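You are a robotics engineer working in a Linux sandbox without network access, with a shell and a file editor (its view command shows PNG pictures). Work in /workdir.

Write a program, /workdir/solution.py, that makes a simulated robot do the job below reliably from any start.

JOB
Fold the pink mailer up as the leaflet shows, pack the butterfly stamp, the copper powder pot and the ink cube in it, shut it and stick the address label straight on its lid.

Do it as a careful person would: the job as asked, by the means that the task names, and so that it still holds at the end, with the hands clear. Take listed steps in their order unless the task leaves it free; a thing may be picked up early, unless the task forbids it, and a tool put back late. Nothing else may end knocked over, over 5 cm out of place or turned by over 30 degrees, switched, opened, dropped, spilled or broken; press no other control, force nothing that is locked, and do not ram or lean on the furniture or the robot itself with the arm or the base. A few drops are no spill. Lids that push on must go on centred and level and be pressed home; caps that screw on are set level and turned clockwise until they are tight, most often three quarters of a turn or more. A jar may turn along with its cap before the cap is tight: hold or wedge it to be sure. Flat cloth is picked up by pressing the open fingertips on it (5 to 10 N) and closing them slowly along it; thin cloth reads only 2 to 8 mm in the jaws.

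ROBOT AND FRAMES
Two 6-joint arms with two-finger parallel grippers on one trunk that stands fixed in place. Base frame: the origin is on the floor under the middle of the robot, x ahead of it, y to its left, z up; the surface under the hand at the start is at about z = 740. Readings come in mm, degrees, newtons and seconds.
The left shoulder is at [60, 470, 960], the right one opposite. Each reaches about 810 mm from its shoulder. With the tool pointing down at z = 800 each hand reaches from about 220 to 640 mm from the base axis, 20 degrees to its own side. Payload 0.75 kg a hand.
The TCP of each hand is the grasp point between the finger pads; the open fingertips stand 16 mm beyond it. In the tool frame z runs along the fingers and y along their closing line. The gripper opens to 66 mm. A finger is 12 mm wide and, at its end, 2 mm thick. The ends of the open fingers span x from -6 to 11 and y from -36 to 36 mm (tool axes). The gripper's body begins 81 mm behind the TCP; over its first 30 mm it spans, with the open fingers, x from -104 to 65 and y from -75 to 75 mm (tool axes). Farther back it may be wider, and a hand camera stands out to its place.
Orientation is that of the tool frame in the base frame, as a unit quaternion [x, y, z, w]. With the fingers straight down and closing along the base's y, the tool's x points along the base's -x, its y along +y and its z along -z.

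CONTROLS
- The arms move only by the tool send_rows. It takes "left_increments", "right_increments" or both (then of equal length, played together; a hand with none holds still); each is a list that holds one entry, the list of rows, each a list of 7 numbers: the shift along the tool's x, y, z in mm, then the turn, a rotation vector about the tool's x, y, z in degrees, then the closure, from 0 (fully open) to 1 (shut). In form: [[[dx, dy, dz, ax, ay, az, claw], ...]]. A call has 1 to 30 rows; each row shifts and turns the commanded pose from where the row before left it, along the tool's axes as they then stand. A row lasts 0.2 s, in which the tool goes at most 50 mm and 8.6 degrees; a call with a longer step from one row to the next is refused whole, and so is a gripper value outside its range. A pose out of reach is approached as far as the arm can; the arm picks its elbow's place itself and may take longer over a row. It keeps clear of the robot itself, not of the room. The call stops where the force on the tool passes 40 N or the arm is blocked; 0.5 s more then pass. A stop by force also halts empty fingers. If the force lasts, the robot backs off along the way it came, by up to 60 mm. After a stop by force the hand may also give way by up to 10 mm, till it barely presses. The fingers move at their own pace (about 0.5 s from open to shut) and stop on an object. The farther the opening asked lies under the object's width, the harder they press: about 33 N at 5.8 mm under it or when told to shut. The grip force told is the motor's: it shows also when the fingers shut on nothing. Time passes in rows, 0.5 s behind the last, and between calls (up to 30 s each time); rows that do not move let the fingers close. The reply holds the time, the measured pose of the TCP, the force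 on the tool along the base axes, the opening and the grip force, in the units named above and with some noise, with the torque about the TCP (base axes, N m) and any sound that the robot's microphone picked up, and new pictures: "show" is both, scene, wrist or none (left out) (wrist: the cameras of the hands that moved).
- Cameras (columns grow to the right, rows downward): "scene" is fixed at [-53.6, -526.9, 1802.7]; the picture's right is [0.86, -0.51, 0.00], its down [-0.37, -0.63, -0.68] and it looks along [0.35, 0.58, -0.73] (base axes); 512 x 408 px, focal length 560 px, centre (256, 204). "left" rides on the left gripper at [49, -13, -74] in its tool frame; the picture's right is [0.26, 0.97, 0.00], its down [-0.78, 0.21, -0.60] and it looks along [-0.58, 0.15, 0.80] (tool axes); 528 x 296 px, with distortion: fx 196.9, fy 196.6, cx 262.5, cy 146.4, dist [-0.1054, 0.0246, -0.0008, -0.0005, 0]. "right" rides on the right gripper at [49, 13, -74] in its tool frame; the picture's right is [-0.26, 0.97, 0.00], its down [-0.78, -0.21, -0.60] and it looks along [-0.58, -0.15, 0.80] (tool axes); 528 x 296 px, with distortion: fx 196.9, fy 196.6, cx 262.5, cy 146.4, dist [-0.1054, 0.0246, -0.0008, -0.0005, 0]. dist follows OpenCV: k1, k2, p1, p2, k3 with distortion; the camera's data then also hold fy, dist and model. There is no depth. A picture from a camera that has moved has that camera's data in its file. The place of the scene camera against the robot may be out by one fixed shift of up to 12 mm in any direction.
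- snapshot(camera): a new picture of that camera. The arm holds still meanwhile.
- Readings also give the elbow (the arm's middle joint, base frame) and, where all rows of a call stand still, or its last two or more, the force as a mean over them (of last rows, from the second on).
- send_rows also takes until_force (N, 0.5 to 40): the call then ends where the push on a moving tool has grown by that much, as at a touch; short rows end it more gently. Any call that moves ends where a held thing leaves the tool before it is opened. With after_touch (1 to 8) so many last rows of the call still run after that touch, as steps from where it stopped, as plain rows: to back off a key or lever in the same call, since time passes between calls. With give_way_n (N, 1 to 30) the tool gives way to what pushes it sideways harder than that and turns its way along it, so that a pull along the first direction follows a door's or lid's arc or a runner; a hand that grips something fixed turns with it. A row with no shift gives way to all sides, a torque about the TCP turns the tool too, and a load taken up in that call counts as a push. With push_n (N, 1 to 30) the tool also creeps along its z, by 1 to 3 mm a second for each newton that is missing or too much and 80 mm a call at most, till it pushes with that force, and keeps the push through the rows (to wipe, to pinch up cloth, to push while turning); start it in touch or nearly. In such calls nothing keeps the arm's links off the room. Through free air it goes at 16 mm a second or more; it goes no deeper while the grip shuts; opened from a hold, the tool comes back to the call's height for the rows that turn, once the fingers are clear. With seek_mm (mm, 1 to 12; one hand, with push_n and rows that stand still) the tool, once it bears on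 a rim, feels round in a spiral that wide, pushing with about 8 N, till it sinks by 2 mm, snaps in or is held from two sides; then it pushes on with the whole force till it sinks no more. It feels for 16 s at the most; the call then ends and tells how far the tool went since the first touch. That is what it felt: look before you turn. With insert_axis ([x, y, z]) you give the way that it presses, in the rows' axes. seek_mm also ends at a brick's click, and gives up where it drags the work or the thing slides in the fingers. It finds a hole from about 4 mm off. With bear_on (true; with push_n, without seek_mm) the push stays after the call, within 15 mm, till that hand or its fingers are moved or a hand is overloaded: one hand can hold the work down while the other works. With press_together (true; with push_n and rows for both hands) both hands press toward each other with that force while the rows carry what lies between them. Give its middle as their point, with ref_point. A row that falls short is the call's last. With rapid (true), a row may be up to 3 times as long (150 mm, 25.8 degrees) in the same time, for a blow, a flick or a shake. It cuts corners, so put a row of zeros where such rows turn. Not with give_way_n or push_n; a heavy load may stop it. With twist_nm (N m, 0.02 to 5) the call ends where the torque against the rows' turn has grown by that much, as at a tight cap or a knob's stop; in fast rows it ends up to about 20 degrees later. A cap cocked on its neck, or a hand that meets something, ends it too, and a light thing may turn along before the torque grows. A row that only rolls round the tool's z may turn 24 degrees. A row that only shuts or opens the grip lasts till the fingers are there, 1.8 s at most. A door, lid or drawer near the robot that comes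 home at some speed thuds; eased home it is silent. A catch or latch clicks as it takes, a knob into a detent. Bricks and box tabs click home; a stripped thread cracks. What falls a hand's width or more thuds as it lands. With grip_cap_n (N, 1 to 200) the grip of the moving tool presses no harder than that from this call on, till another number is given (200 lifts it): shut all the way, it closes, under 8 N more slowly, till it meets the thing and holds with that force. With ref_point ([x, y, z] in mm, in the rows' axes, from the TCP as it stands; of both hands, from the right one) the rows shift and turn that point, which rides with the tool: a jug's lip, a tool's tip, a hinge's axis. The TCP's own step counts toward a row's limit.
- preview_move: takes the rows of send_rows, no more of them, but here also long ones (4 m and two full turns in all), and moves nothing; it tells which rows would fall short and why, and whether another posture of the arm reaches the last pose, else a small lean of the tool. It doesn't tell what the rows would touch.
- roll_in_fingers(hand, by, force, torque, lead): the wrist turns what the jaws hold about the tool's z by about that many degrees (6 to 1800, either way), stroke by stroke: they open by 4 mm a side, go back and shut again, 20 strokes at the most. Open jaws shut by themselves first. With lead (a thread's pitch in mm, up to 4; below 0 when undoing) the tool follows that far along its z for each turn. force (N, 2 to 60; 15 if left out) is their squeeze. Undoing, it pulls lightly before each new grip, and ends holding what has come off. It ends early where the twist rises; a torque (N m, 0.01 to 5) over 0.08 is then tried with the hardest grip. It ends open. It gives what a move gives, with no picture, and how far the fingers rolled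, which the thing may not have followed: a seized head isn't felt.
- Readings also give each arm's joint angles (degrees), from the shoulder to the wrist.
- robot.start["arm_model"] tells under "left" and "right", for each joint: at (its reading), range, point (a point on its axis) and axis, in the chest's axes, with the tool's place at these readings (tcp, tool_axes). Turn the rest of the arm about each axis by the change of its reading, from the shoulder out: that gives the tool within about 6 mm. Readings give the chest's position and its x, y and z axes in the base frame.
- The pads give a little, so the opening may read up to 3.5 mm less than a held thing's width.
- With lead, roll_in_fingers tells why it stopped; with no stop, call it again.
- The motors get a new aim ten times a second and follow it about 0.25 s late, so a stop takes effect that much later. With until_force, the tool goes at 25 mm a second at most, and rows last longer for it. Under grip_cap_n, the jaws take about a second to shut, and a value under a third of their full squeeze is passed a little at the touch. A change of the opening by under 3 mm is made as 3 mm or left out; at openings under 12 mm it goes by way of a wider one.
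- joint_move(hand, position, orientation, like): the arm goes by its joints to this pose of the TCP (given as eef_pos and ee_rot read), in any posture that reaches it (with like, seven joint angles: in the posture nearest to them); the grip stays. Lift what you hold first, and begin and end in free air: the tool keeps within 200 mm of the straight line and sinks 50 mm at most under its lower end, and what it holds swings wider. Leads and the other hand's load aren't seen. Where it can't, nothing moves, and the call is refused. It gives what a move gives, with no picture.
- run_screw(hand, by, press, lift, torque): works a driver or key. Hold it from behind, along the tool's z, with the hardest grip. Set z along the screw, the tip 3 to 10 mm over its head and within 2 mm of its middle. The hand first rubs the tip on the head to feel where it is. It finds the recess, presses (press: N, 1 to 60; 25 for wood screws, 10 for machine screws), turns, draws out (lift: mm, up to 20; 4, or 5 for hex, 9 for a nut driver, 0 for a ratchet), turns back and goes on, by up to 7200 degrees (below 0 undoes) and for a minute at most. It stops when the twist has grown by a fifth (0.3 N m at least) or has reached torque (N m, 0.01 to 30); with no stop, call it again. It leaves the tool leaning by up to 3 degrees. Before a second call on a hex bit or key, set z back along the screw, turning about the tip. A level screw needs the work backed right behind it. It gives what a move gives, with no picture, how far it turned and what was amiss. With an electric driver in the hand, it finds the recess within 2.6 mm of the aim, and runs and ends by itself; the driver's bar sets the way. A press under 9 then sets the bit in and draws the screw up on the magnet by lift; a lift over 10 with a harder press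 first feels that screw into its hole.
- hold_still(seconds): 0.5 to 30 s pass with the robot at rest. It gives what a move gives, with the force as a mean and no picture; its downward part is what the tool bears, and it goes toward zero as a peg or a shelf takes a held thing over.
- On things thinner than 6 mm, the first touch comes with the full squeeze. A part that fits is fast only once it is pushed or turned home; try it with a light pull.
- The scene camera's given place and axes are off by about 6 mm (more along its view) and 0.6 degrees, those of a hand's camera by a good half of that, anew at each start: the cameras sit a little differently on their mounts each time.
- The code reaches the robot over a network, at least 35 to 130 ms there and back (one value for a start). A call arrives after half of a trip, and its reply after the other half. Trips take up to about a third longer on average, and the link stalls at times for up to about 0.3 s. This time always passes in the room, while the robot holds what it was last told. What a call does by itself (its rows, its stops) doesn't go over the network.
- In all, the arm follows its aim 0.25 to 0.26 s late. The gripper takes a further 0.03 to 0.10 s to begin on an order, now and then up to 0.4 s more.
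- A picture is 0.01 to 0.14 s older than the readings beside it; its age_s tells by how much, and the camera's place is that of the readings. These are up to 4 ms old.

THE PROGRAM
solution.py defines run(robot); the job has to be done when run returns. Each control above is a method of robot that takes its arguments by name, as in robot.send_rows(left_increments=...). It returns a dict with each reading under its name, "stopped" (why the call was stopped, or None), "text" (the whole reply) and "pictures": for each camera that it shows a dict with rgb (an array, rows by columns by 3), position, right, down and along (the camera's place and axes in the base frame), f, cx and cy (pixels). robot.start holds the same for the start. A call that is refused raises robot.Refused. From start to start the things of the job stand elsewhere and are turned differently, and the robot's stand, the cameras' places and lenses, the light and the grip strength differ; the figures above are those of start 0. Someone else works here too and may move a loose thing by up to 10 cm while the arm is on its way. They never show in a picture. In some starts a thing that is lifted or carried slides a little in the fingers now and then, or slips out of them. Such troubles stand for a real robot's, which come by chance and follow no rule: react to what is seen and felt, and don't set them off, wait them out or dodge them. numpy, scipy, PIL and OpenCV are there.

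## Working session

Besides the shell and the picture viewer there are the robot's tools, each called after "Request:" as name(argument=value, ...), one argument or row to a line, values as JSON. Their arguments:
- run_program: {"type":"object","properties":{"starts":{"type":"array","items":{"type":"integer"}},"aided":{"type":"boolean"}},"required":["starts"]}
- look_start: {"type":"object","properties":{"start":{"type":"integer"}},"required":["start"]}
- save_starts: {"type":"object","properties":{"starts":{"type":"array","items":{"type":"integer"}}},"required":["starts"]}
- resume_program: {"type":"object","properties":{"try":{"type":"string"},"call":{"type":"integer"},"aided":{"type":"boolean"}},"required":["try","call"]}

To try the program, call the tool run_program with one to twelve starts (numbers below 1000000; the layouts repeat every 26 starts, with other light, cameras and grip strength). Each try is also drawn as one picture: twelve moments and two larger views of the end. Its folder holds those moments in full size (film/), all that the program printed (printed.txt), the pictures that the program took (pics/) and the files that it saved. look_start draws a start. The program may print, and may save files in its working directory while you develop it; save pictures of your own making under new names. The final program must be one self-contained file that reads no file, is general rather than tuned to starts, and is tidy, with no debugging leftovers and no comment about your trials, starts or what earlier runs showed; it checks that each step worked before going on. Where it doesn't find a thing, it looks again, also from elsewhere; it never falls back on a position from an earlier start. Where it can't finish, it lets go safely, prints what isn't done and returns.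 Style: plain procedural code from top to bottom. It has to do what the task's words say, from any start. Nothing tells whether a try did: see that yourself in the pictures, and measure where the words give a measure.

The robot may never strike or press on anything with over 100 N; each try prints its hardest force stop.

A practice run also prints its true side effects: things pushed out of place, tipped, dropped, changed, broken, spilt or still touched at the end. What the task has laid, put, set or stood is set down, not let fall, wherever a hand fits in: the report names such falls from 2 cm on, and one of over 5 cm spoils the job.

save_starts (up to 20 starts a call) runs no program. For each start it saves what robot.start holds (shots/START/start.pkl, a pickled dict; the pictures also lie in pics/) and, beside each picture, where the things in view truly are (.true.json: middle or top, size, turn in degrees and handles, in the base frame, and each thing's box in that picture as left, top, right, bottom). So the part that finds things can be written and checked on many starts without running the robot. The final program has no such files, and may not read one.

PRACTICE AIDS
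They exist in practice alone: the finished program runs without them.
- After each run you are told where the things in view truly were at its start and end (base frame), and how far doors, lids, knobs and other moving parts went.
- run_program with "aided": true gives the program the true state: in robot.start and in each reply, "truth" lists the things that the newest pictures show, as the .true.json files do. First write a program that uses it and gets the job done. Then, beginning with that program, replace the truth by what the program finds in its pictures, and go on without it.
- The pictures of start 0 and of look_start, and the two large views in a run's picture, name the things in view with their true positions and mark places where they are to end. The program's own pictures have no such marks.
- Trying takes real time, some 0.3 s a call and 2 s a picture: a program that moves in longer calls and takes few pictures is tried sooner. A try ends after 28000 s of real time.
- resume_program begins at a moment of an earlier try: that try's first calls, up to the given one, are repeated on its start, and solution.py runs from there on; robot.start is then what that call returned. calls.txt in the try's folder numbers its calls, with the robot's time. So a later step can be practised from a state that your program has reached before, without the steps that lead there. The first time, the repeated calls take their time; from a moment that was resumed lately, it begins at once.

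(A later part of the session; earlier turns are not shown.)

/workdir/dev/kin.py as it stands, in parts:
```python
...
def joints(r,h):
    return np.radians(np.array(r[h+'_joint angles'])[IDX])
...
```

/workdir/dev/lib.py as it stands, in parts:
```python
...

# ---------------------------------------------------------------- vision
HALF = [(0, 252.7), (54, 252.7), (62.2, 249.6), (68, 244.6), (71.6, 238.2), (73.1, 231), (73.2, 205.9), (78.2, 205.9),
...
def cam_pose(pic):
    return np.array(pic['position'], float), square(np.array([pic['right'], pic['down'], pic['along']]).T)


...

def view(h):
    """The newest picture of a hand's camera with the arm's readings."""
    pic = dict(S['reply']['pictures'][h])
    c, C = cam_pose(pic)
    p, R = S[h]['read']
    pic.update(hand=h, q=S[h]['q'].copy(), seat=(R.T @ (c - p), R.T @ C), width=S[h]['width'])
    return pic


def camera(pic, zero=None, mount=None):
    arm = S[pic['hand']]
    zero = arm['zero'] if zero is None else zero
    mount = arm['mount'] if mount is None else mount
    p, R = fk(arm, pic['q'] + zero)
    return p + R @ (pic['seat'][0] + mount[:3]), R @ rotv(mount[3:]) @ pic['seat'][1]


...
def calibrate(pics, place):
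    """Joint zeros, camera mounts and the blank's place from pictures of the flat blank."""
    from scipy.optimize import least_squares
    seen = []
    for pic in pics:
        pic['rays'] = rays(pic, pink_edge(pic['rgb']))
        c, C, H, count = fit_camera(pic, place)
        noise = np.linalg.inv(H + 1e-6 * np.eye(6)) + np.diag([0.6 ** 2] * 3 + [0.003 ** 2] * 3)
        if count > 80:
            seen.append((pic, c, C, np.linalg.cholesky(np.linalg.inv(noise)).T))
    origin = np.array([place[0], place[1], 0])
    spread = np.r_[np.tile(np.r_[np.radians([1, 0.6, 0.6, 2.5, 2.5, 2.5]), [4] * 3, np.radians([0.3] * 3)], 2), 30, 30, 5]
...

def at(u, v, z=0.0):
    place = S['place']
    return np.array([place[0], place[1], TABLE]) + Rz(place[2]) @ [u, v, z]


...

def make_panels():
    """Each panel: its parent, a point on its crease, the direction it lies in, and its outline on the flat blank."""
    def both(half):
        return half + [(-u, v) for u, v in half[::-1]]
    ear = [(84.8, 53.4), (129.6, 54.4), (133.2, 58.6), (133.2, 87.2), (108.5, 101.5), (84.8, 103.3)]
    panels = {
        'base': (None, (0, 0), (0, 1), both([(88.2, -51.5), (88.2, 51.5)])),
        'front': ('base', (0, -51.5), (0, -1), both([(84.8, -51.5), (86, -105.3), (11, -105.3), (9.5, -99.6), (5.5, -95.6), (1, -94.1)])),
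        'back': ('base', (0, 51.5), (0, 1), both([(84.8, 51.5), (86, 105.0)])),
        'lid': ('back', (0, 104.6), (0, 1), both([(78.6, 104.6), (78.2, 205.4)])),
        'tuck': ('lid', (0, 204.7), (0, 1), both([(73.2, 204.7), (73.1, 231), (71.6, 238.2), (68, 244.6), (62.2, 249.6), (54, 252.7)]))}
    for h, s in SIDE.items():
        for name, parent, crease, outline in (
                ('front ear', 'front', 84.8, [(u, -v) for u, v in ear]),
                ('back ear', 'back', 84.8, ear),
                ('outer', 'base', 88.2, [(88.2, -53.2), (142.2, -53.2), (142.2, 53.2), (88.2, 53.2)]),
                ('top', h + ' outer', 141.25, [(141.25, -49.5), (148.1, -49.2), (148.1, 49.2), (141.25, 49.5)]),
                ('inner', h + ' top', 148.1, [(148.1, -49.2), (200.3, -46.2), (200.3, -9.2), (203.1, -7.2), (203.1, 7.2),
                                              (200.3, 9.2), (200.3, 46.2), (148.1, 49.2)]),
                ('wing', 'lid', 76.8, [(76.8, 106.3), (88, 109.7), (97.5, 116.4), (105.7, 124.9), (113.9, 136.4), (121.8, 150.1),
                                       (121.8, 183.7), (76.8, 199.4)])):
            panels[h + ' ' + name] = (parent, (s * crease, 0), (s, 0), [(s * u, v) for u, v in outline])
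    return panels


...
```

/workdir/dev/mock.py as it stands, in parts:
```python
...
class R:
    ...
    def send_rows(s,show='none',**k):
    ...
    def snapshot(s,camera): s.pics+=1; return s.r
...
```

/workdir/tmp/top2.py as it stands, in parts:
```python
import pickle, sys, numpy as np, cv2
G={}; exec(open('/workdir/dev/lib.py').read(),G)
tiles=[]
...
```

View /workdir/tmp/m.png

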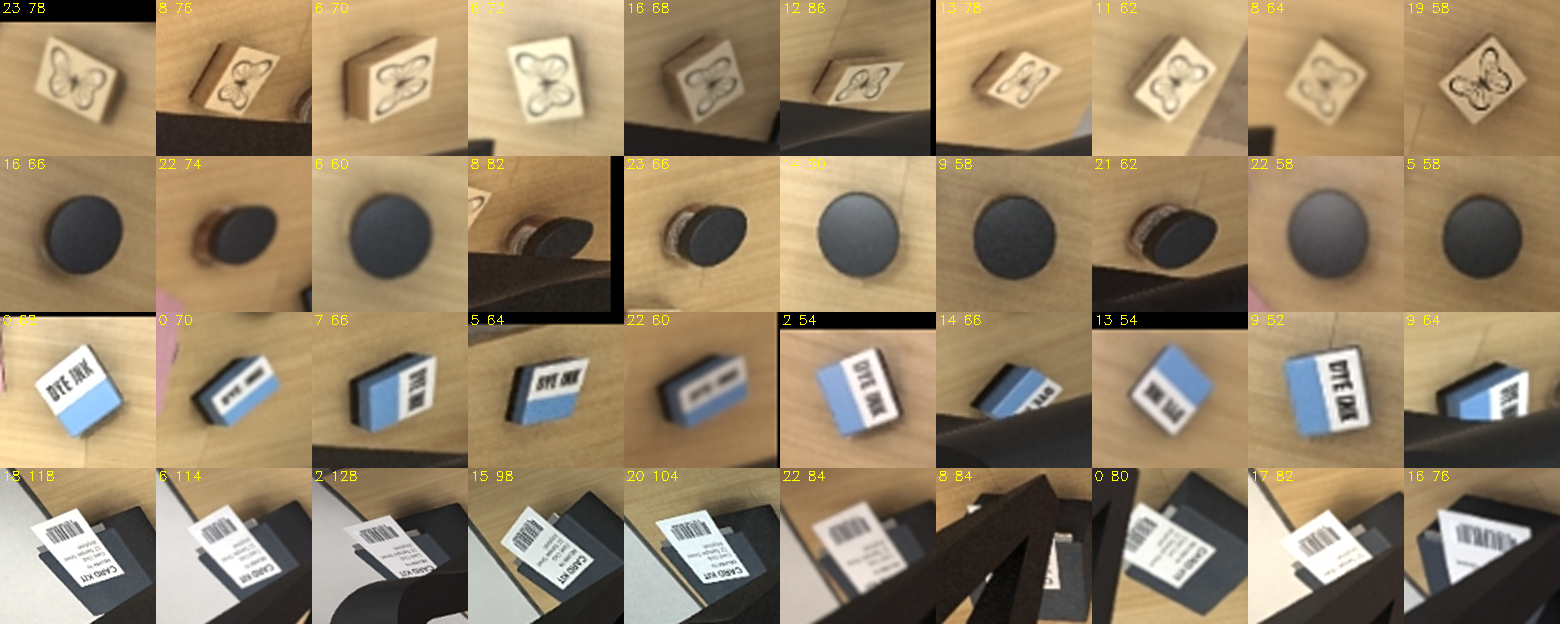

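```bash
cd /workdir
mkdir -p src && cat > src/a_motion.py <<'E'
"""Fold the pink mailer, pack the stamp, the pot and the ink cube, shut the lid and stick the label on.

The mailer's own frame has its origin in the middle of the base, u across the width and v toward the lid.
"""
import re

import cv2
import numpy as np
from scipy.optimize import least_squares
from scipy.spatial import cKDTree
from scipy.spatial.transform import Rotation

HANDS = ('left', 'right')
SIDE = {'left': -1, 'right': 1}
JOINTS = [0, 1, 3, 4, 5, 6]
STIFFNESS = np.array([137, 210, 315, 51, 106, 20]) * 1000.0  # N mm per radian
TABLE = 740.0
CARD = 2.8
TIP = np.array([4.0, 0.0, 16.0])  # between the fingertips, in the tool's frame
UP = np.array([0.0, 0.0, 1.0])
S = {}  # all that is known of the robot, the mailer and the other things


class Failed(Exception):
    """A move or a step did not work."""


# ---------------------------------------------------------------- geometry and kinematics

def rotv(v):
    a = float(np.sqrt(v[0] * v[0] + v[1] * v[1] + v[2] * v[2]))
    if a < 1e-12:
        return np.eye(3)
    x, y, z = v[0] / a, v[1] / a, v[2] / a
    c, s = np.cos(a), np.sin(a)
    k = 1 - c
    return np.array([[c + x * x * k, x * y * k - z * s, x * z * k + y * s],
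                     [x * y * k + z * s, c + y * y * k, y * z * k - x * s],
                     [x * z * k - y * s, y * z * k + x * s, c + z * z * k]])


def logr(R):
    return Rotation.from_matrix(R).as_rotvec()


def Rz(angle):
    return rotv([0, 0, np.radians(angle)])


def sin(angle):
    return np.sin(np.radians(angle))


def cos(angle):
    return np.cos(np.radians(angle))


def wrap(angle):
    return (angle + 180) % 360 - 180


def heading(azimuth):
    return np.array([cos(azimuth), sin(azimuth), 0])


def square(M):
    U, _, V = np.linalg.svd(np.asarray(M, float))
    return U @ V


def other(h):
    return HANDS[1 - HANDS.index(h)]


def fk(arm, q):
    """Place and axes of the tool, and a point and the direction of each joint's axis."""
    R, t, points, axes = np.eye(3), np.zeros(3), [], []
    for i in range(6):
        p, a = R @ arm['point'][i] + t, R @ arm['axis'][i]
        points.append(p)
        axes.append(a)
        Q = rotv(a * (q[i] - arm['at'][i]))
        R, t = Q @ R, Q @ (t - p) + p
    return R @ arm['tcp'] + t, R @ arm['axes'], np.array(points), np.array(axes)


def ik(arm, p, R, q):
    """Joint angles near q for a pose, and by how much they miss it."""
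    q = np.array(q, float)
    for _ in range(60):
        p0, R0, points, axes = fk(arm, q)
        e = np.r_[p - p0, 200 * logr(R @ R0.T)]
        if np.linalg.norm(e) < 0.03:
            break
        J = np.vstack([np.cross(axes, p0 - points).T, 200 * axes.T])
        d = np.linalg.solve(J.T @ J + 10 * np.eye(6), J.T @ e)
        q = np.clip(q + d * min(1, 0.3 / np.abs(d).max()), arm['range'][:, 0], arm['range'][:, 1])
    return q, np.linalg.norm(e)


def posture(h, p, R):
    """Joint angles that put the fingertips at p, with the elbow up and the wrist bent down."""
    arm = S[h]
    d = p - 216 * R[:, 2] - arm['point'][1]
    seed = np.array([SIDE[h] * np.arctan2(d[1], d[0]), 0.4, 1.6, 0, 1.0, 0])
    _, R0, _, axes = fk(arm, seed)
    seed[5] = logr(R0.T @ R)[2] * (axes[5] @ R0[:, 2])
    q, miss = ik(dict(arm, range=arm['range'] * [[1], [1], [1], [1], [1], [3]]), p - R @ TIP, R, seed)
    q[5] = np.radians(wrap(np.degrees(q[5])))
    if miss > 1 or q[2] < np.radians(20) or abs(q[5]) > np.radians(171):
        raise Failed('the %s hand cannot reach %s' % (h, np.round(p)))
    return q


def hand_axes(azimuth, tilt, roll=0.0):
    """Tool leaning by `tilt` from plumb with its tip toward `azimuth`; roll 0 has the camera below the fingers."""
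    return Rz(azimuth) @ rotv([0, -np.radians(tilt), 0]) @ np.diag([-1.0, 1, -1]) @ Rz(roll)


def hand_balls(h, width):
    """The hand as balls (x, y, z, radius) in the tool's frame."""
    finger = ((4, 2, 11, 5), (3, 7, -10, 10), (2, 11, -38, 16), (0, 10, -65, 20))
    return np.array([(x, k * (width / 2 + y), z, r) for k in (-1, 1) for x, y, z, r in finger]
                    + [(0, -54, -102, 23), (0, 54, -102, 23), (0, -25, -104, 28), (0, 25, -104, 28),
                       (-78, 0, -112, 30), (-45, 0, -135, 25), (50, 13 * SIDE[h], -80, 16),
                       (30, 13 * SIDE[h], -100, 14), (0, 0, -140, 38), (0, 0, -190, 36)], float)


# ---------------------------------------------------------------- moving the soft arms

def take(reply):
    """Note what a reply tells."""
    S['reply'] = reply
    S['clicked'] = S['clicked'] or 'click' in reply['text']
    for h in HANDS:
        arm = S[h]
        arm['read'] = np.array(reply[h + '_eef_pos']), Rotation.from_quat(reply[h + '_ee_rot']).as_matrix()
        arm['q'] = ik(arm, *arm['read'], np.radians(np.array(reply[h + '_joint angles'])[JOINTS]))[0]
        arm['width'] = reply[h + '_gripper_width']
    return reply


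def setup(robot):
    S.clear()
    S.update(robot=robot, fold={}, seen={}, clicked=False, carrying=False)
    chest = np.array([0, 0, 960.0])
    for h in HANDS:
        model = robot.start['arm_model'][h]
        axis = np.array(model['axis'])[JOINTS]
        S[h] = dict(at=np.radians(np.array(model['at'])[JOINTS]), range=np.radians(np.array(model['range'])[JOINTS]),
                    point=np.array(model['point'])[JOINTS] + chest, axis=axis / np.linalg.norm(axis, axis=1)[:, None],
                    tcp=np.array(model['tcp']) + chest, axes=square(np.array(model['tool_axes']).T),
                    zero=np.zeros(6), mount=np.zeros(6), bias=np.zeros(6), way=np.zeros(6), press=0.0)
    take(robot.start)
    for h in HANDS:
        S[h].update(cmd=S[h]['read'], aim=S[h]['q'].copy(), opening=min(66.0, S[h]['width']))


def where(h, point=TIP):
    """Where a point of the hand is, and the hand's axes."""
    p, R = fk(S[h], S[h]['q'] + S[h]['zero'])[:2]
    return p + R @ point, R


def aimed(h):
    """Where the fingertips were sent to, and the hand's axes."""
    p, R = fk(S[h], S[h]['aim'] + S[h]['zero'])[:2]
    return p + R @ TIP, R


def fingertip(R, width, finger):
    """The inner edge of the lower (1) or upper (-1) fingertip in the tool's frame."""
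    return TIP - [0, finger * np.sign(R[2, 1]) * width / 2, 0]


def key(p, R, width=None, press=0.0, finger=0):
    """A pose with the opening and the downward force wanted there; p places the middle of the tips or one of them."""
    if finger:
        p = p - R @ (fingertip(R, width, finger) - TIP)
    return np.asarray(p, float), R, width, float(press)


def between(h, keys, step, turn):
    """One key for each row on the way from the hand's aim through the given keys."""
    way, marks = [aimed(h) + (S[h]['opening'], S[h]['press'])], [0.0]
    for p, R, width, press in keys:
        p0, R0, width0, press0 = way[-1]
        way.append((p, R, width0 if width is None else width, press))
        marks.append(marks[-1] + max(np.linalg.norm(p - p0) / step, np.degrees(np.linalg.norm(logr(R0.T @ R))) / turn,
                                     abs(press - press0) / 2.5, 1e-6))
    times = list(np.linspace(0, marks[-1], int(np.ceil(marks[-1])) + 1)[1:])
    if len(times) > 2 and step > 8:
        times[-1:] = marks[-1] - np.array([0.45, 0.15, 0.04, 0])
    rows = []
    for t in times:
        i = int(np.clip(np.searchsorted(marks, t), 1, len(marks) - 1))
        a, b, f = way[i - 1], way[i], (t - marks[i - 1]) / (marks[i] - marks[i - 1])
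        rows.append((a[0] + f * (b[0] - a[0]), a[1] @ rotv(f * logr(a[1].T @ b[1])),
                     a[2] + f * (b[2] - a[2]), a[3] + f * (b[3] - a[3])))
    return rows


def solve(h, keys):
    """Joint readings, opening and press for each of a run of close keys."""
    arm, path = S[h], []
    q = arm['aim'] + arm['zero']
    for p, R, width, press in keys:
        q, miss = ik(arm, p - R @ TIP, R, q)
        if miss > 1 or q[2] < np.radians(20):
            raise Failed('the %s hand cannot reach %s' % (h, np.round(p)))
        path.append((q - arm['zero'], width, press))
    return path


def wind_up(arm, q, press):
    """How far the joints must be led beyond q for the fingertips to press down with that force."""
    p, R, points, axes = fk(arm, q)
    return np.cross(axes, p + R @ TIP - points) @ (-press * UP) / STIFFNESS


def friction(arm, q):
    """How far each joint trails its command."""
    p, _, points, _ = fk(arm, q)
    reach = np.linalg.norm((points[4] - points[1])[:2]) + 0.3 * np.linalg.norm((p - points[1])[:2])
    return np.radians([0.19, 0.0015 * reach - 0.02, 0.43, 0.14, 0.24, 0.21])


def commands(h, path):
    """Commanded poses and closures along a path, with the joints' friction and the wanted press fed forward."""
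    arm = S[h]
    goals, last = [], arm['aim'] + wind_up(arm, arm['aim'], arm['press'])
    for aim, width, press in path:
        q = aim + wind_up(arm, aim, press)
        arm['way'] = np.clip(arm['way'] + np.degrees(q - last) / 0.05, -1, 1)
        lead = arm['bias'] + arm['way'] * friction(arm, aim)
        claw = float(np.clip(1 - width / 66, 0, 1))
        if not goals:
            goals.append(fk(arm, last + lead)[:2] + (claw,))
        goals.append(fk(arm, q + lead)[:2] + (claw,))
        arm.update(aim=aim.copy(), opening=width, press=press)
        last = q
    return goals


def rows_to(h, p, R, claw):
    """Rows that take the commanded pose to a goal."""
    p0, R0 = S[h]['cmd']
    turn = logr(R0.T @ R)
    n = int(max(1, np.ceil(np.linalg.norm(p - p0) / 49), np.ceil(np.degrees(np.linalg.norm(turn)) / 8.5)))
    S[h]['cmd'] = (p, R)
    return [np.r_[(R0 @ rotv(turn * i / n)).T @ (p - p0) / n, np.degrees(turn) / n, claw].tolist() for i in range(n)]


def play(paths, free=False):
    """Send equally long paths of one or both hands. A move through free air teaches the joints' bias."""
    before = {h: S[h]['q'].copy() for h in paths}
    goals = {h: commands(h, path) for h, path in paths.items()}
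    k, n = 0, max(len(g) for g in goals.values())
    while k < n:
        rows, index = {h: [] for h in paths}, []
        while k < n and len(index) < 25:
            group = {h: rows_to(h, *goals[h][k]) for h in paths}
            m = max(len(g) for g in group.values())
            for h, g in group.items():
                rows[h] += g + [[0.0] * 6 + g[-1][6:]] * (m - len(g))
            index += [k] * m
            k += 1
        stopped = take(S['robot'].send_rows(**{h + '_increments': [r] for h, r in rows.items()}))['stopped']
        if stopped:
            row = re.search(r'row (\d+)', stopped)
            harmless = row and 'left the tool' in stopped and not S['carrying']
            for h in paths:
                S[h]['cmd'] = S[h]['read']
                if not harmless:
                    S[h].update(aim=S[h]['q'].copy(), way=np.zeros(6), press=0.0)
            if not harmless:
                raise Failed(stopped)
            k = index[int(row.group(1)) - 1]
    for h in paths if free else ():
        arm = S[h]
        sliding = (np.abs(arm['way']) > 0.99) & ((arm['q'] - before[h]) * arm['way'] > np.radians(0.1))
        error = np.where(sliding, 0.8 * (arm['aim'] - arm['q']), 0)
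        arm.update(bias=arm['bias'] + error, aim=arm['aim'] - error)


def glide(h, keys, step=5.0, turn=5.0, free=False):
    """Move on straight lines through keys, by at most `step` mm and `turn` degrees a row."""
    play({h: solve(h, between(h, keys, step, turn))}, free)


def travel(h, goal):
    """Go through free air to a key, the tips on the straight line, the wrist turning by its joints."""
    arm = S[h]
    p, R, width, _ = goal
    q0, q1, p0 = arm['aim'] + arm['zero'], posture(h, p, R), aimed(h)[0]
    n = int(np.ceil(max(np.linalg.norm(p - p0) / 35, np.degrees(np.abs(q1 - q0).max()) / 7, 1)))
    path = []
    for t in np.r_[np.arange(1, n), n - 0.45, n - 0.15, n - 0.04, n] / n:
        q = q0 + t * (q1 - q0)
        Q = fk(arm, q)[1]
        line, miss = ik(arm, p0 + t * (p - p0) - Q @ TIP, Q, q)
        q = line if miss < 1 and np.abs(line - q).max() < 0.5 else q
        path.append((q - arm['zero'], arm['opening'] if width is None else width, 0.0))
    play({h: path}, True)


def settle(h, goal):
    """Glide through free air to a key and make up for what the joints fall short."""
    arm = S[h]
    glide(h, [goal], 15, 7, True)
    for _ in range(2):
        if np.linalg.norm(where(h)[0] - goal[0]) > 1.5:
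            error = 0.5 * (arm['aim'] - arm['q'])
            arm.update(bias=arm['bias'] + error, aim=arm['aim'] - error)
            glide(h, [goal], 4, 2, True)


def over(goal, height):
    """The key straight above another, at least at that height over the table."""
    return (np.r_[goal[0][:2], max(TABLE + height, goal[0][2])],) + goal[1:3] + (0.0,)


def rise(h, height=110.0):
    here = key(*aimed(h))
    if S[h]['press'] or here[0][2] < TABLE + height - 5:
        glide(h, [here, over(here, height)], 15, free=True)


def descend(h, goal, height=110.0):
    """Travel at a height to the place above a key and come down on it."""
    rise(h, height)
    travel(h, over(goal, height))
    settle(h, goal)


def grip(h, width, **options):
    S[h]['opening'] = width
    take(S['robot'].send_rows(**{h + '_increments': [[[0.0] * 6 + [1 - width / 66]] * 2]}, **options))


def let_go(h, width=26, back=60):
    """Open the fingers and draw them back along their length."""
    p, R = aimed(h)
    glide(h, [key(p, R)])
    grip(h, width)
    glide(h, [key(p - back * R[:, 2], R)], 15)


E
python3 - <<'E'
s=open('/workdir/dev/lib.py').read()
i=s.index('# ---------------------------------------------------------------- vision')
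v=s[i:]
a=v.index('def view(h)'); b=v.index('def camera(')
v=v[:a]+'''def view(h):
    """A new picture of a hand's camera with the arm's readings."""
    pic = dict(S['robot'].snapshot(camera=h)['pictures'][h])
    c, C = cam_pose(pic)
    p, R = S[h]['read']
    pic.update(hand=h, q=S[h]['q'].copy(), seat=(R.T @ (c - p), R.T @ C))
    return pic


'''+v[b:]
v=v.replace("p, R = fk(arm, pic['q'] + zero)","p, R = fk(arm, pic['q'] + zero)[:2]").replace("    from scipy.optimize import least_squares\n","")
a=v.index('def at(u'); b=v.index('def make_panels')
v=v[:a]+v[b:]
open('/workdir/src/b_vision.py','w').write(v+'\n\n')
E
grep -n "def \|unit(" src/b_vision.py; sed -n '/^def view/,/^def camera/p' dev/lib.py | head -3
```

```text
9:def edge_points(poly, step):
24:def cam_pose(pic):
28:def project(pic, q):
39:def rays(pic, uv):
52:def dark_mask(rgb):
57:def pink_mask(rgb):
66:def pink_edge(rgb):
86:def view(h):
95:def camera(pic, zero=None, mount=None):
103:def on_blank(pic, c, C, place):
110:def fit_camera(pic, place):
128:def calibrate(pics, place):
140:    def misfit(x):
162:def make_panels():
164:    def both(half):
190:def panel_frames(fold, place):
def view(h):
    """The newest picture of a hand's camera with the arm's readings."""
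    pic = dict(S['reply']['pictures'][h])
```

```bash
cd /workdir && ls -la . src dev tmp | head -150 && cat src/a_motion.py
```

```text
.:
total 100
drwxr-xr-x  9 agent agent  4096 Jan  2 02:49 .
drwxr-xr-x 22 root  root   4096 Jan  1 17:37 ..
-rwxr-xr-x  1 agent agent   374 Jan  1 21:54 b.sh
drwxr-xr-x  2 agent agent  4096 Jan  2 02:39 dev
drwxr-xr-x  2 agent agent  4096 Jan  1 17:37 pics
drwxr-xr-x 60 agent agent  4096 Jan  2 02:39 runs
drwxr-xr-x 28 agent agent  4096 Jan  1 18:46 shots
-rw-r--r--  1 agent agent 46339 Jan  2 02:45 solution.py
drwxr-xr-x  2 agent agent  4096 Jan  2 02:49 src
drwxr-xr-x  3 agent agent  4096 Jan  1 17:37 start0
drwxr-xr-x  2 agent agent  4096 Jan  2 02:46 tmp

dev:
total 256
drwxr-xr-x 2 agent agent  4096 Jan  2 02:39 .
drwxr-xr-x 9 agent agent  4096 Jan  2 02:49 ..
-rw-r--r-- 1 agent agent  4863 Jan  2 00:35 dbg.py
-rw-r--r-- 1 agent agent  1919 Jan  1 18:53 e1.py
-rw-r--r-- 1 agent agent  9536 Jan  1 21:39 e10.py
-rw-r--r-- 1 agent agent 12295 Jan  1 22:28 e11.py
-rw-r--r-- 1 agent agent 11377 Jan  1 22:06 e12.py
-rw-r--r-- 1 agent agent 12432 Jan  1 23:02 e13.py
-rw-r--r-- 1 agent agent 12373 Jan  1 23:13 e14.py
-rw-r--r-- 1 agent agent 12345 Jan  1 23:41 e15.py
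-rw-r--r-- 1 agent agent 11237 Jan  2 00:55 e16.py
-rw-r--r-- 1 agent agent 14242 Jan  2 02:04 e17.py
-rw-r--r-- 1 agent agent 18485 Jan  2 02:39 e18.py
-rw-r--r-- 1 agent agent  1205 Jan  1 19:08 e2.py
-rw-r--r-- 1 agent agent  1209 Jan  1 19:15 e3.py
-rw-r--r-- 1 agent agent  1094 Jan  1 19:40 e4.py
-rw-r--r-- 1 agent agent  1167 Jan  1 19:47 e5.py
-rw-r--r-- 1 agent agent   890 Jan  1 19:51 e6.py
-rw-r--r-- 1 agent agent  1433 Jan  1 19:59 e7.py
-rw-r--r-- 1 agent agent  3271 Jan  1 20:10 e8.py
-rw-r--r-- 1 agent agent  4080 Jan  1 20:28 e9.py
-rw-r--r-- 1 agent agent  2031 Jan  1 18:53 kin.py
-rw-r--r-- 1 agent agent 22991 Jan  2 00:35 lib.py
-rw-r--r-- 1 agent agent 22759 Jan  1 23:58 lib_old.py
-rw-r--r-- 1 agent agent  4395 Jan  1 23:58 mock.py
-rw-r--r-- 1 agent agent  4181 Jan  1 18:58 see.py

src:
total 36
drwxr-xr-x 2 agent agent  4096 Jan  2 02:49 .
drwxr-xr-x 9 agent agent  4096 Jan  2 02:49 ..
-rw-r--r-- 1 agent agent 13464 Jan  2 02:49 a_motion.py
-rw-r--r-- 1 agent agent  9594 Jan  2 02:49 b_vision.py

tmp:
total 62868
drwxr-xr-x 2 agent agent     4096 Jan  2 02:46 .
drwxr-xr-x 9 agent agent     4096 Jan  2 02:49 ..
-rw-r--r-- 1 agent agent  1479874 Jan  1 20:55 a.png
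-rw-r--r-- 1 agent agent      674 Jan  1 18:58 a1.py
-rw-r--r-- 1 agent agent     1025 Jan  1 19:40 a10.py
-rw-r--r-- 1 agent agent     1122 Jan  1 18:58 a2.py
-rw-r--r-- 1 agent agent     1952 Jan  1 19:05 a3.py
-rw-r--r-- 1 agent agent     1953 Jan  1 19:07 a3b.py
-rw-r--r-- 1 agent agent     1458 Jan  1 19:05 a4.py
-rw-r--r-- 1 agent agent      814 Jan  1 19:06 a5.py
-rw-r--r-- 1 agent agent     3169 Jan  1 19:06 a6.py
-rw-r--r-- 1 agent agent     2071 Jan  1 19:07 a7.py
-rw-r--r-- 1 agent agent     1261 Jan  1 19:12 a8.py
-rw-r--r-- 1 agent agent      849 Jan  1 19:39 a9.py
-rw-r--r-- 1 agent agent  2656928 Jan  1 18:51 avg.npy
-rw-r--r-- 1 agent agent  1467417 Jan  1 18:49 b.png
-rw-r--r-- 1 agent agent      538 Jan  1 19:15 cal.pkl
-rw-r--r-- 1 agent agent    10149 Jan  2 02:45 ck_s_bump.pkl
-rw-r--r-- 1 agent agent    10262 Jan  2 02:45 ck_s_close.pkl
-rw-r--r-- 1 agent agent    10149 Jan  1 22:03 ck_s_ear.pkl
-rw-r--r-- 1 agent agent    10149 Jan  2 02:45 ck_s_ears.pkl
-rw-r--r-- 1 agent agent    10111 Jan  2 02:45 ck_s_front.pkl
-rw-r--r-- 1 agent agent    10112 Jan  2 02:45 ck_s_front2.pkl
-rw-r--r-- 1 agent agent    10149 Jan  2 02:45 ck_s_hold.pkl
-rw-r--r-- 1 agent agent    10006 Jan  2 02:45 ck_s_known.pkl
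-rw-r--r-- 1 agent agent    10075 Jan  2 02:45 ck_s_left.pkl
-rw-r--r-- 1 agent agent    10260 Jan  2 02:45 ck_s_lid.pkl
-rw-r--r-- 1 agent agent    10261 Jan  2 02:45 ck_s_pick.pkl
-rw-r--r-- 1 agent agent    10094 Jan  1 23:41 ck_s_prelift.pkl
-rw-r--r-- 1 agent agent    10101 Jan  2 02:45 ck_s_raise.pkl
-rw-r--r-- 1 agent agent    10043 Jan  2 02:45 ck_s_right.pkl
-rw-r--r-- 1 agent agent    10177 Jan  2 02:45 ck_s_roll.pkl
-rw-r--r-- 1 agent agent    10209 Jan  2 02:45 ck_s_roll2.pkl
-rw-r--r-- 1 agent agent    10254 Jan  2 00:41 ck_s_seat.pkl
-rw-r--r-- 1 agent agent     9976 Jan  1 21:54 ck_s_shift.pkl
-rw-r--r-- 1 agent agent    10164 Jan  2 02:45 ck_s_side.pkl
-rw-r--r-- 1 agent agent    10194 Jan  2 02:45 ck_s_side2.pkl
-rw-r--r-- 1 agent agent    10255 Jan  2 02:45 ck_s_stick.pkl
-rw-r--r-- 1 agent agent    10177 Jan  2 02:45 ck_s_swap.pkl
-rw-r--r-- 1 agent agent    10261 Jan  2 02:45 ck_s_tuck.pkl
-rw-r--r-- 1 agent agent    10224 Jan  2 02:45 ck_s_wing1.pkl
-rw-r--r-- 1 agent agent    10239 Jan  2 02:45 ck_s_wing2.pkl
-rw-r--r-- 1 agent agent    10297 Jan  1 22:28 ck_s_x.pkl
-rw-r--r-- 1 agent agent      998 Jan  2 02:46 crops.py
-rw-r--r-- 1 agent agent      614 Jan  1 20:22 feed.py
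-rw-r--r-- 1 agent agent 23722657 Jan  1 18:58 fit5.pkl
-rw-r--r-- 1 agent agent 23722976 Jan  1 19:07 fit5b.pkl
-rw-r--r-- 1 agent agent      946 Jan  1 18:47 geo.py
-rw-r--r-- 1 agent agent    49829 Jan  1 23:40 layouts.png
-rw-r--r-- 1 agent agent      498 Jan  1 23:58 log.py
-rw-r--r-- 1 agent agent  1174078 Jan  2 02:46 m.png
-rw-r--r-- 1 agent agent  2817504 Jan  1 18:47 m0.png
-rw-r--r-- 1 agent agent  2763321 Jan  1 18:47 m1.png
-rw-r--r-- 1 agent agent  2482187 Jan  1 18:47 m2.png
-rw-r--r-- 1 agent agent      865 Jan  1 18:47 mont.py
-rw-r--r-- 1 agent agent      642 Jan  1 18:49 mp.py
-rw-r--r-- 1 agent agent  1581544 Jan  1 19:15 pics.pkl
-rw-r--r-- 1 agent agent      639 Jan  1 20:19 plat.py
-rw-r--r-- 1 agent agent      977 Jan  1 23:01 q.py
-rw-r--r-- 1 agent agent     1016 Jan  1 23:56 stiff.py
-rw-r--r-- 1 agent agent      907 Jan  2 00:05 stiff2.py
-rw-r--r-- 1 agent agent     2403 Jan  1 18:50 tmpl.py
-rw-r--r-- 1 agent agent      757 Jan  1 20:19 top.py
-rw-r--r-- 1 agent agent      836 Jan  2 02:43 top2.py
-rw-r--r-- 1 agent agent     1336 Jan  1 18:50 vis.py
"""Fold the pink mailer, pack the stamp, the pot and the ink cube, shut the lid and stick the label on.

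The mailer's own frame has its origin in the middle of the base, u across the width and v toward the lid.
"""
import re

import cv2
import numpy as np
from scipy.optimize import least_squares
from scipy.spatial import cKDTree
from scipy.spatial.transform import Rotation

HANDS = ('left', 'right')
SIDE = {'left': -1, 'right': 1}
JOINTS = [0, 1, 3, 4, 5, 6]
STIFFNESS = np.array([137, 210, 315, 51, 106, 20]) * 1000.0  # N mm per radian
TABLE = 740.0
CARD = 2.8
TIP = np.array([4.0, 0.0, 16.0])  # between the fingertips, in the tool's frame
UP = np.array([0.0, 0.0, 1.0])
S = {}  # all that is known of the robot, the mailer and the other things


class Failed(Exception):
    """A move or a step did not work."""


# ---------------------------------------------------------------- geometry and kinematics

def rotv(v):
    a = float(np.sqrt(v[0] * v[0] + v[1] * v[1] + v[2] * v[2]))
    if a < 1e-12:
        return np.eye(3)
    x, y, z = v[0] / a, v[1] / a, v[2] / a
    c, s = np.cos(a), np.sin(a)
    k = 1 - c
    return np.array([[c + x * x * k, x * y * k - z * s, x * z * k + y * s],
                     [x * y * k + z * s, c + y * y * k, y * z * k - x * s],
                     [x * z * k - y * s, y * z * k + x * s, c + z * z * k]])


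def logr(R):
    return Rotation.from_matrix(R).as_rotvec()


def Rz(angle):
    return rotv([0, 0, np.radians(angle)])


def sin(angle):
    return np.sin(np.radians(angle))


def cos(angle):
    return np.cos(np.radians(angle))


def wrap(angle):
    return (angle + 180) % 360 - 180


def heading(azimuth):
    return np.array([cos(azimuth), sin(azimuth), 0])


def square(M):
    U, _, V = np.linalg.svd(np.asarray(M, float))
    return U @ V


def other(h):
    return HANDS[1 - HANDS.index(h)]


def fk(arm, q):
    """Place and axes of the tool, and a point and the direction of each joint's axis."""
    R, t, points, axes = np.eye(3), np.zeros(3), [], []
    for i in range(6):
        p, a = R @ arm['point'][i] + t, R @ arm['axis'][i]
        points.append(p)
        axes.append(a)
        Q = rotv(a * (q[i] - arm['at'][i]))
        R, t = Q @ R, Q @ (t - p) + p
    return R @ arm['tcp'] + t, R @ arm['axes'], np.array(points), np.array(axes)


def ik(arm, p, R, q):
    """Joint angles near q for a pose, and by how much they miss it."""
    q = np.array(q, float)
    for _ in range(60):
        p0, R0, points, axes = fk(arm, q)
        e = np.r_[p - p0, 200 * logr(R @ R0.T)]
        if np.linalg.norm(e) < 0.03:
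            break
        J = np.vstack([np.cross(axes, p0 - points).T, 200 * axes.T])
        d = np.linalg.solve(J.T @ J + 10 * np.eye(6), J.T @ e)
        q = np.clip(q + d * min(1, 0.3 / np.abs(d).max()), arm['range'][:, 0], arm['range'][:, 1])
    return q, np.linalg.norm(e)


def posture(h, p, R):
    """Joint angles that put the fingertips at p, with the elbow up and the wrist bent down."""
    arm = S[h]
    d = p - 216 * R[:, 2] - arm['point'][1]
    seed = np.array([SIDE[h] * np.arctan2(d[1], d[0]), 0.4, 1.6, 0, 1.0, 0])
    _, R0, _, axes = fk(arm, seed)
    seed[5] = logr(R0.T @ R)[2] * (axes[5] @ R0[:, 2])
    q, miss = ik(dict(arm, range=arm['range'] * [[1], [1], [1], [1], [1], [3]]), p - R @ TIP, R, seed)
    q[5] = np.radians(wrap(np.degrees(q[5])))
    if miss > 1 or q[2] < np.radians(20) or abs(q[5]) > np.radians(171):
        raise Failed('the %s hand cannot reach %s' % (h, np.round(p)))
    return q


def hand_axes(azimuth, tilt, roll=0.0):
    """Tool leaning by `tilt` from plumb with its tip toward `azimuth`; roll 0 has the camera below the fingers."""
    return Rz(azimuth) @ rotv([0, -np.radians(tilt), 0]) @ np.diag([-1.0, 1, -1]) @ Rz(roll)


def hand_balls(h, width):
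    """The hand as balls (x, y, z, radius) in the tool's frame."""
    finger = ((4, 2, 11, 5), (3, 7, -10, 10), (2, 11, -38, 16), (0, 10, -65, 20))
    return np.array([(x, k * (width / 2 + y), z, r) for k in (-1, 1) for x, y, z, r in finger]
                    + [(0, -54, -102, 23), (0, 54, -102, 23), (0, -25, -104, 28), (0, 25, -104, 28),
                       (-78, 0, -112, 30), (-45, 0, -135, 25), (50, 13 * SIDE[h], -80, 16),
                       (30, 13 * SIDE[h], -100, 14), (0, 0, -140, 38), (0, 0, -190, 36)], float)


# ---------------------------------------------------------------- moving the soft arms

def take(reply):
    """Note what a reply tells."""
    S['reply'] = reply
    S['clicked'] = S['clicked'] or 'click' in reply['text']
    for h in HANDS:
        arm = S[h]
        arm['read'] = np.array(reply[h + '_eef_pos']), Rotation.from_quat(reply[h + '_ee_rot']).as_matrix()
        arm['q'] = ik(arm, *arm['read'], np.radians(np.array(reply[h + '_joint angles'])[JOINTS]))[0]
        arm['width'] = reply[h + '_gripper_width']
    return reply


def setup(robot):
    S.clear()
    S.update(robot=robot, fold={}, seen={}, clicked=False, carrying=False)
    chest = np.array([0, 0, 960.0])
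    for h in HANDS:
        model = robot.start['arm_model'][h]
        axis = np.array(model['axis'])[JOINTS]
        S[h] = dict(at=np.radians(np.array(model['at'])[JOINTS]), range=np.radians(np.array(model['range'])[JOINTS]),
                    point=np.array(model['point'])[JOINTS] + chest, axis=axis / np.linalg.norm(axis, axis=1)[:, None],
                    tcp=np.array(model['tcp']) + chest, axes=square(np.array(model['tool_axes']).T),
                    zero=np.zeros(6), mount=np.zeros(6), bias=np.zeros(6), way=np.zeros(6), press=0.0)
    take(robot.start)
    for h in HANDS:
        S[h].update(cmd=S[h]['read'], aim=S[h]['q'].copy(), opening=min(66.0, S[h]['width']))


def where(h, point=TIP):
    """Where a point of the hand is, and the hand's axes."""
    p, R = fk(S[h], S[h]['q'] + S[h]['zero'])[:2]
    return p + R @ point, R


def aimed(h):
    """Where the fingertips were sent to, and the hand's axes."""
    p, R = fk(S[h], S[h]['aim'] + S[h]['zero'])[:2]
    return p + R @ TIP, R


def fingertip(R, width, finger):
    """The inner edge of the lower (1) or upper (-1) fingertip in the tool's frame."""
    return TIP - [0, finger * np.sign(R[2, 1]) * width / 2, 0]


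def key(p, R, width=None, press=0.0, finger=0):
    """A pose with the opening and the downward force wanted there; p places the middle of the tips or one of them."""
    if finger:
        p = p - R @ (fingertip(R, width, finger) - TIP)
    return np.asarray(p, float), R, width, float(press)


def between(h, keys, step, turn):
    """One key for each row on the way from the hand's aim through the given keys."""
    way, marks = [aimed(h) + (S[h]['opening'], S[h]['press'])], [0.0]
    for p, R, width, press in keys:
        p0, R0, width0, press0 = way[-1]
        way.append((p, R, width0 if width is None else width, press))
        marks.append(marks[-1] + max(np.linalg.norm(p - p0) / step, np.degrees(np.linalg.norm(logr(R0.T @ R))) / turn,
                                     abs(press - press0) / 2.5, 1e-6))
    times = list(np.linspace(0, marks[-1], int(np.ceil(marks[-1])) + 1)[1:])
    if len(times) > 2 and step > 8:
        times[-1:] = marks[-1] - np.array([0.45, 0.15, 0.04, 0])
    rows = []
    for t in times:
        i = int(np.clip(np.searchsorted(marks, t), 1, len(marks) - 1))
        a, b, f = way[i - 1], way[i], (t - marks[i - 1]) / (marks[i] - marks[i - 1])
        rows.append((a[0] + f * (b[0] - a[0]), a[1] @ rotv(f * logr(a[1].T @ b[1])),
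                     a[2] + f * (b[2] - a[2]), a[3] + f * (b[3] - a[3])))
    return rows


def solve(h, keys):
    """Joint readings, opening and press for each of a run of close keys."""
    arm, path = S[h], []
    q = arm['aim'] + arm['zero']
    for p, R, width, press in keys:
        q, miss = ik(arm, p - R @ TIP, R, q)
        if miss > 1 or q[2] < np.radians(20):
            raise Failed('the %s hand cannot reach %s' % (h, np.round(p)))
        path.append((q - arm['zero'], width, press))
    return path


def wind_up(arm, q, press):
    """How far the joints must be led beyond q for the fingertips to press down with that force."""
    p, R, points, axes = fk(arm, q)
    return np.cross(axes, p + R @ TIP - points) @ (-press * UP) / STIFFNESS


def friction(arm, q):
    """How far each joint trails its command."""
    p, _, points, _ = fk(arm, q)
    reach = np.linalg.norm((points[4] - points[1])[:2]) + 0.3 * np.linalg.norm((p - points[1])[:2])
    return np.radians([0.19, 0.0015 * reach - 0.02, 0.43, 0.14, 0.24, 0.21])


def commands(h, path):
    """Commanded poses and closures along a path, with the joints' friction and the wanted press fed forward."""
    arm = S[h]
    goals, last = [], arm['aim'] + wind_up(arm, arm['aim'], arm['press'])
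    for aim, width, press in path:
        q = aim + wind_up(arm, aim, press)
        arm['way'] = np.clip(arm['way'] + np.degrees(q - last) / 0.05, -1, 1)
        lead = arm['bias'] + arm['way'] * friction(arm, aim)
        claw = float(np.clip(1 - width / 66, 0, 1))
        if not goals:
            goals.append(fk(arm, last + lead)[:2] + (claw,))
        goals.append(fk(arm, q + lead)[:2] + (claw,))
        arm.update(aim=aim.copy(), opening=width, press=press)
        last = q
    return goals


def rows_to(h, p, R, claw):
    """Rows that take the commanded pose to a goal."""
    p0, R0 = S[h]['cmd']
    turn = logr(R0.T @ R)
    n = int(max(1, np.ceil(np.linalg.norm(p - p0) / 49), np.ceil(np.degrees(np.linalg.norm(turn)) / 8.5)))
    S[h]['cmd'] = (p, R)
    return [np.r_[(R0 @ rotv(turn * i / n)).T @ (p - p0) / n, np.degrees(turn) / n, claw].tolist() for i in range(n)]


def play(paths, free=False):
    """Send equally long paths of one or both hands. A move through free air teaches the joints' bias."""
    before = {h: S[h]['q'].copy() for h in paths}
    goals = {h: commands(h, path) for h, path in paths.items()}
    k, n = 0, max(len(g) for g in goals.values())
    while k < n:
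        rows, index = {h: [] for h in paths}, []
        while k < n and len(index) < 25:
            group = {h: rows_to(h, *goals[h][k]) for h in paths}
            m = max(len(g) for g in group.values())
            for h, g in group.items():
                rows[h] += g + [[0.0] * 6 + g[-1][6:]] * (m - len(g))
            index += [k] * m
            k += 1
        stopped = take(S['robot'].send_rows(**{h + '_increments': [r] for h, r in rows.items()}))['stopped']
        if stopped:
            row = re.search(r'row (\d+)', stopped)
            harmless = row and 'left the tool' in stopped and not S['carrying']
            for h in paths:
                S[h]['cmd'] = S[h]['read']
                if not harmless:
                    S[h].update(aim=S[h]['q'].copy(), way=np.zeros(6), press=0.0)
            if not harmless:
                raise Failed(stopped)
            k = index[int(row.group(1)) - 1]
    for h in paths if free else ():
        arm = S[h]
        sliding = (np.abs(arm['way']) > 0.99) & ((arm['q'] - before[h]) * arm['way'] > np.radians(0.1))
        error = np.where(sliding, 0.8 * (arm['aim'] - arm['q']), 0)
        arm.update(bias=arm['bias'] + error, aim=arm['aim'] - error)


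def glide(h, keys, step=5.0, turn=5.0, free=False):
    """Move on straight lines through keys, by at most `step` mm and `turn` degrees a row."""
    play({h: solve(h, between(h, keys, step, turn))}, free)


def travel(h, goal):
    """Go through free air to a key, the tips on the straight line, the wrist turning by its joints."""
    arm = S[h]
    p, R, width, _ = goal
    q0, q1, p0 = arm['aim'] + arm['zero'], posture(h, p, R), aimed(h)[0]
    n = int(np.ceil(max(np.linalg.norm(p - p0) / 35, np.degrees(np.abs(q1 - q0).max()) / 7, 1)))
    path = []
    for t in np.r_[np.arange(1, n), n - 0.45, n - 0.15, n - 0.04, n] / n:
        q = q0 + t * (q1 - q0)
        Q = fk(arm, q)[1]
        line, miss = ik(arm, p0 + t * (p - p0) - Q @ TIP, Q, q)
        q = line if miss < 1 and np.abs(line - q).max() < 0.5 else q
        path.append((q - arm['zero'], arm['opening'] if width is None else width, 0.0))
    play({h: path}, True)


def settle(h, goal):
    """Glide through free air to a key and make up for what the joints fall short."""
    arm = S[h]
    glide(h, [goal], 15, 7, True)
    for _ in range(2):
        if np.linalg.norm(where(h)[0] - goal[0]) > 1.5:
            error = 0.5 * (arm['aim'] - arm['q'])
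            arm.update(bias=arm['bias'] + error, aim=arm['aim'] - error)
            glide(h, [goal], 4, 2, True)


def over(goal, height):
    """The key straight above another, at least at that height over the table."""
    return (np.r_[goal[0][:2], max(TABLE + height, goal[0][2])],) + goal[1:3] + (0.0,)


def rise(h, height=110.0):
    here = key(*aimed(h))
    if S[h]['press'] or here[0][2] < TABLE + height - 5:
        glide(h, [here, over(here, height)], 15, free=True)


def descend(h, goal, height=110.0):
    """Travel at a height to the place above a key and come down on it."""
    rise(h, height)
    travel(h, over(goal, height))
    settle(h, goal)


def grip(h, width, **options):
    S[h]['opening'] = width
    take(S['robot'].send_rows(**{h + '_increments': [[[0.0] * 6 + [1 - width / 66]] * 2]}, **options))


def let_go(h, width=26, back=60):
    """Open the fingers and draw them back along their length."""
    p, R = aimed(h)
    glide(h, [key(p, R)])
    grip(h, width)
    glide(h, [key(p - back * R[:, 2], R)], 15)
```

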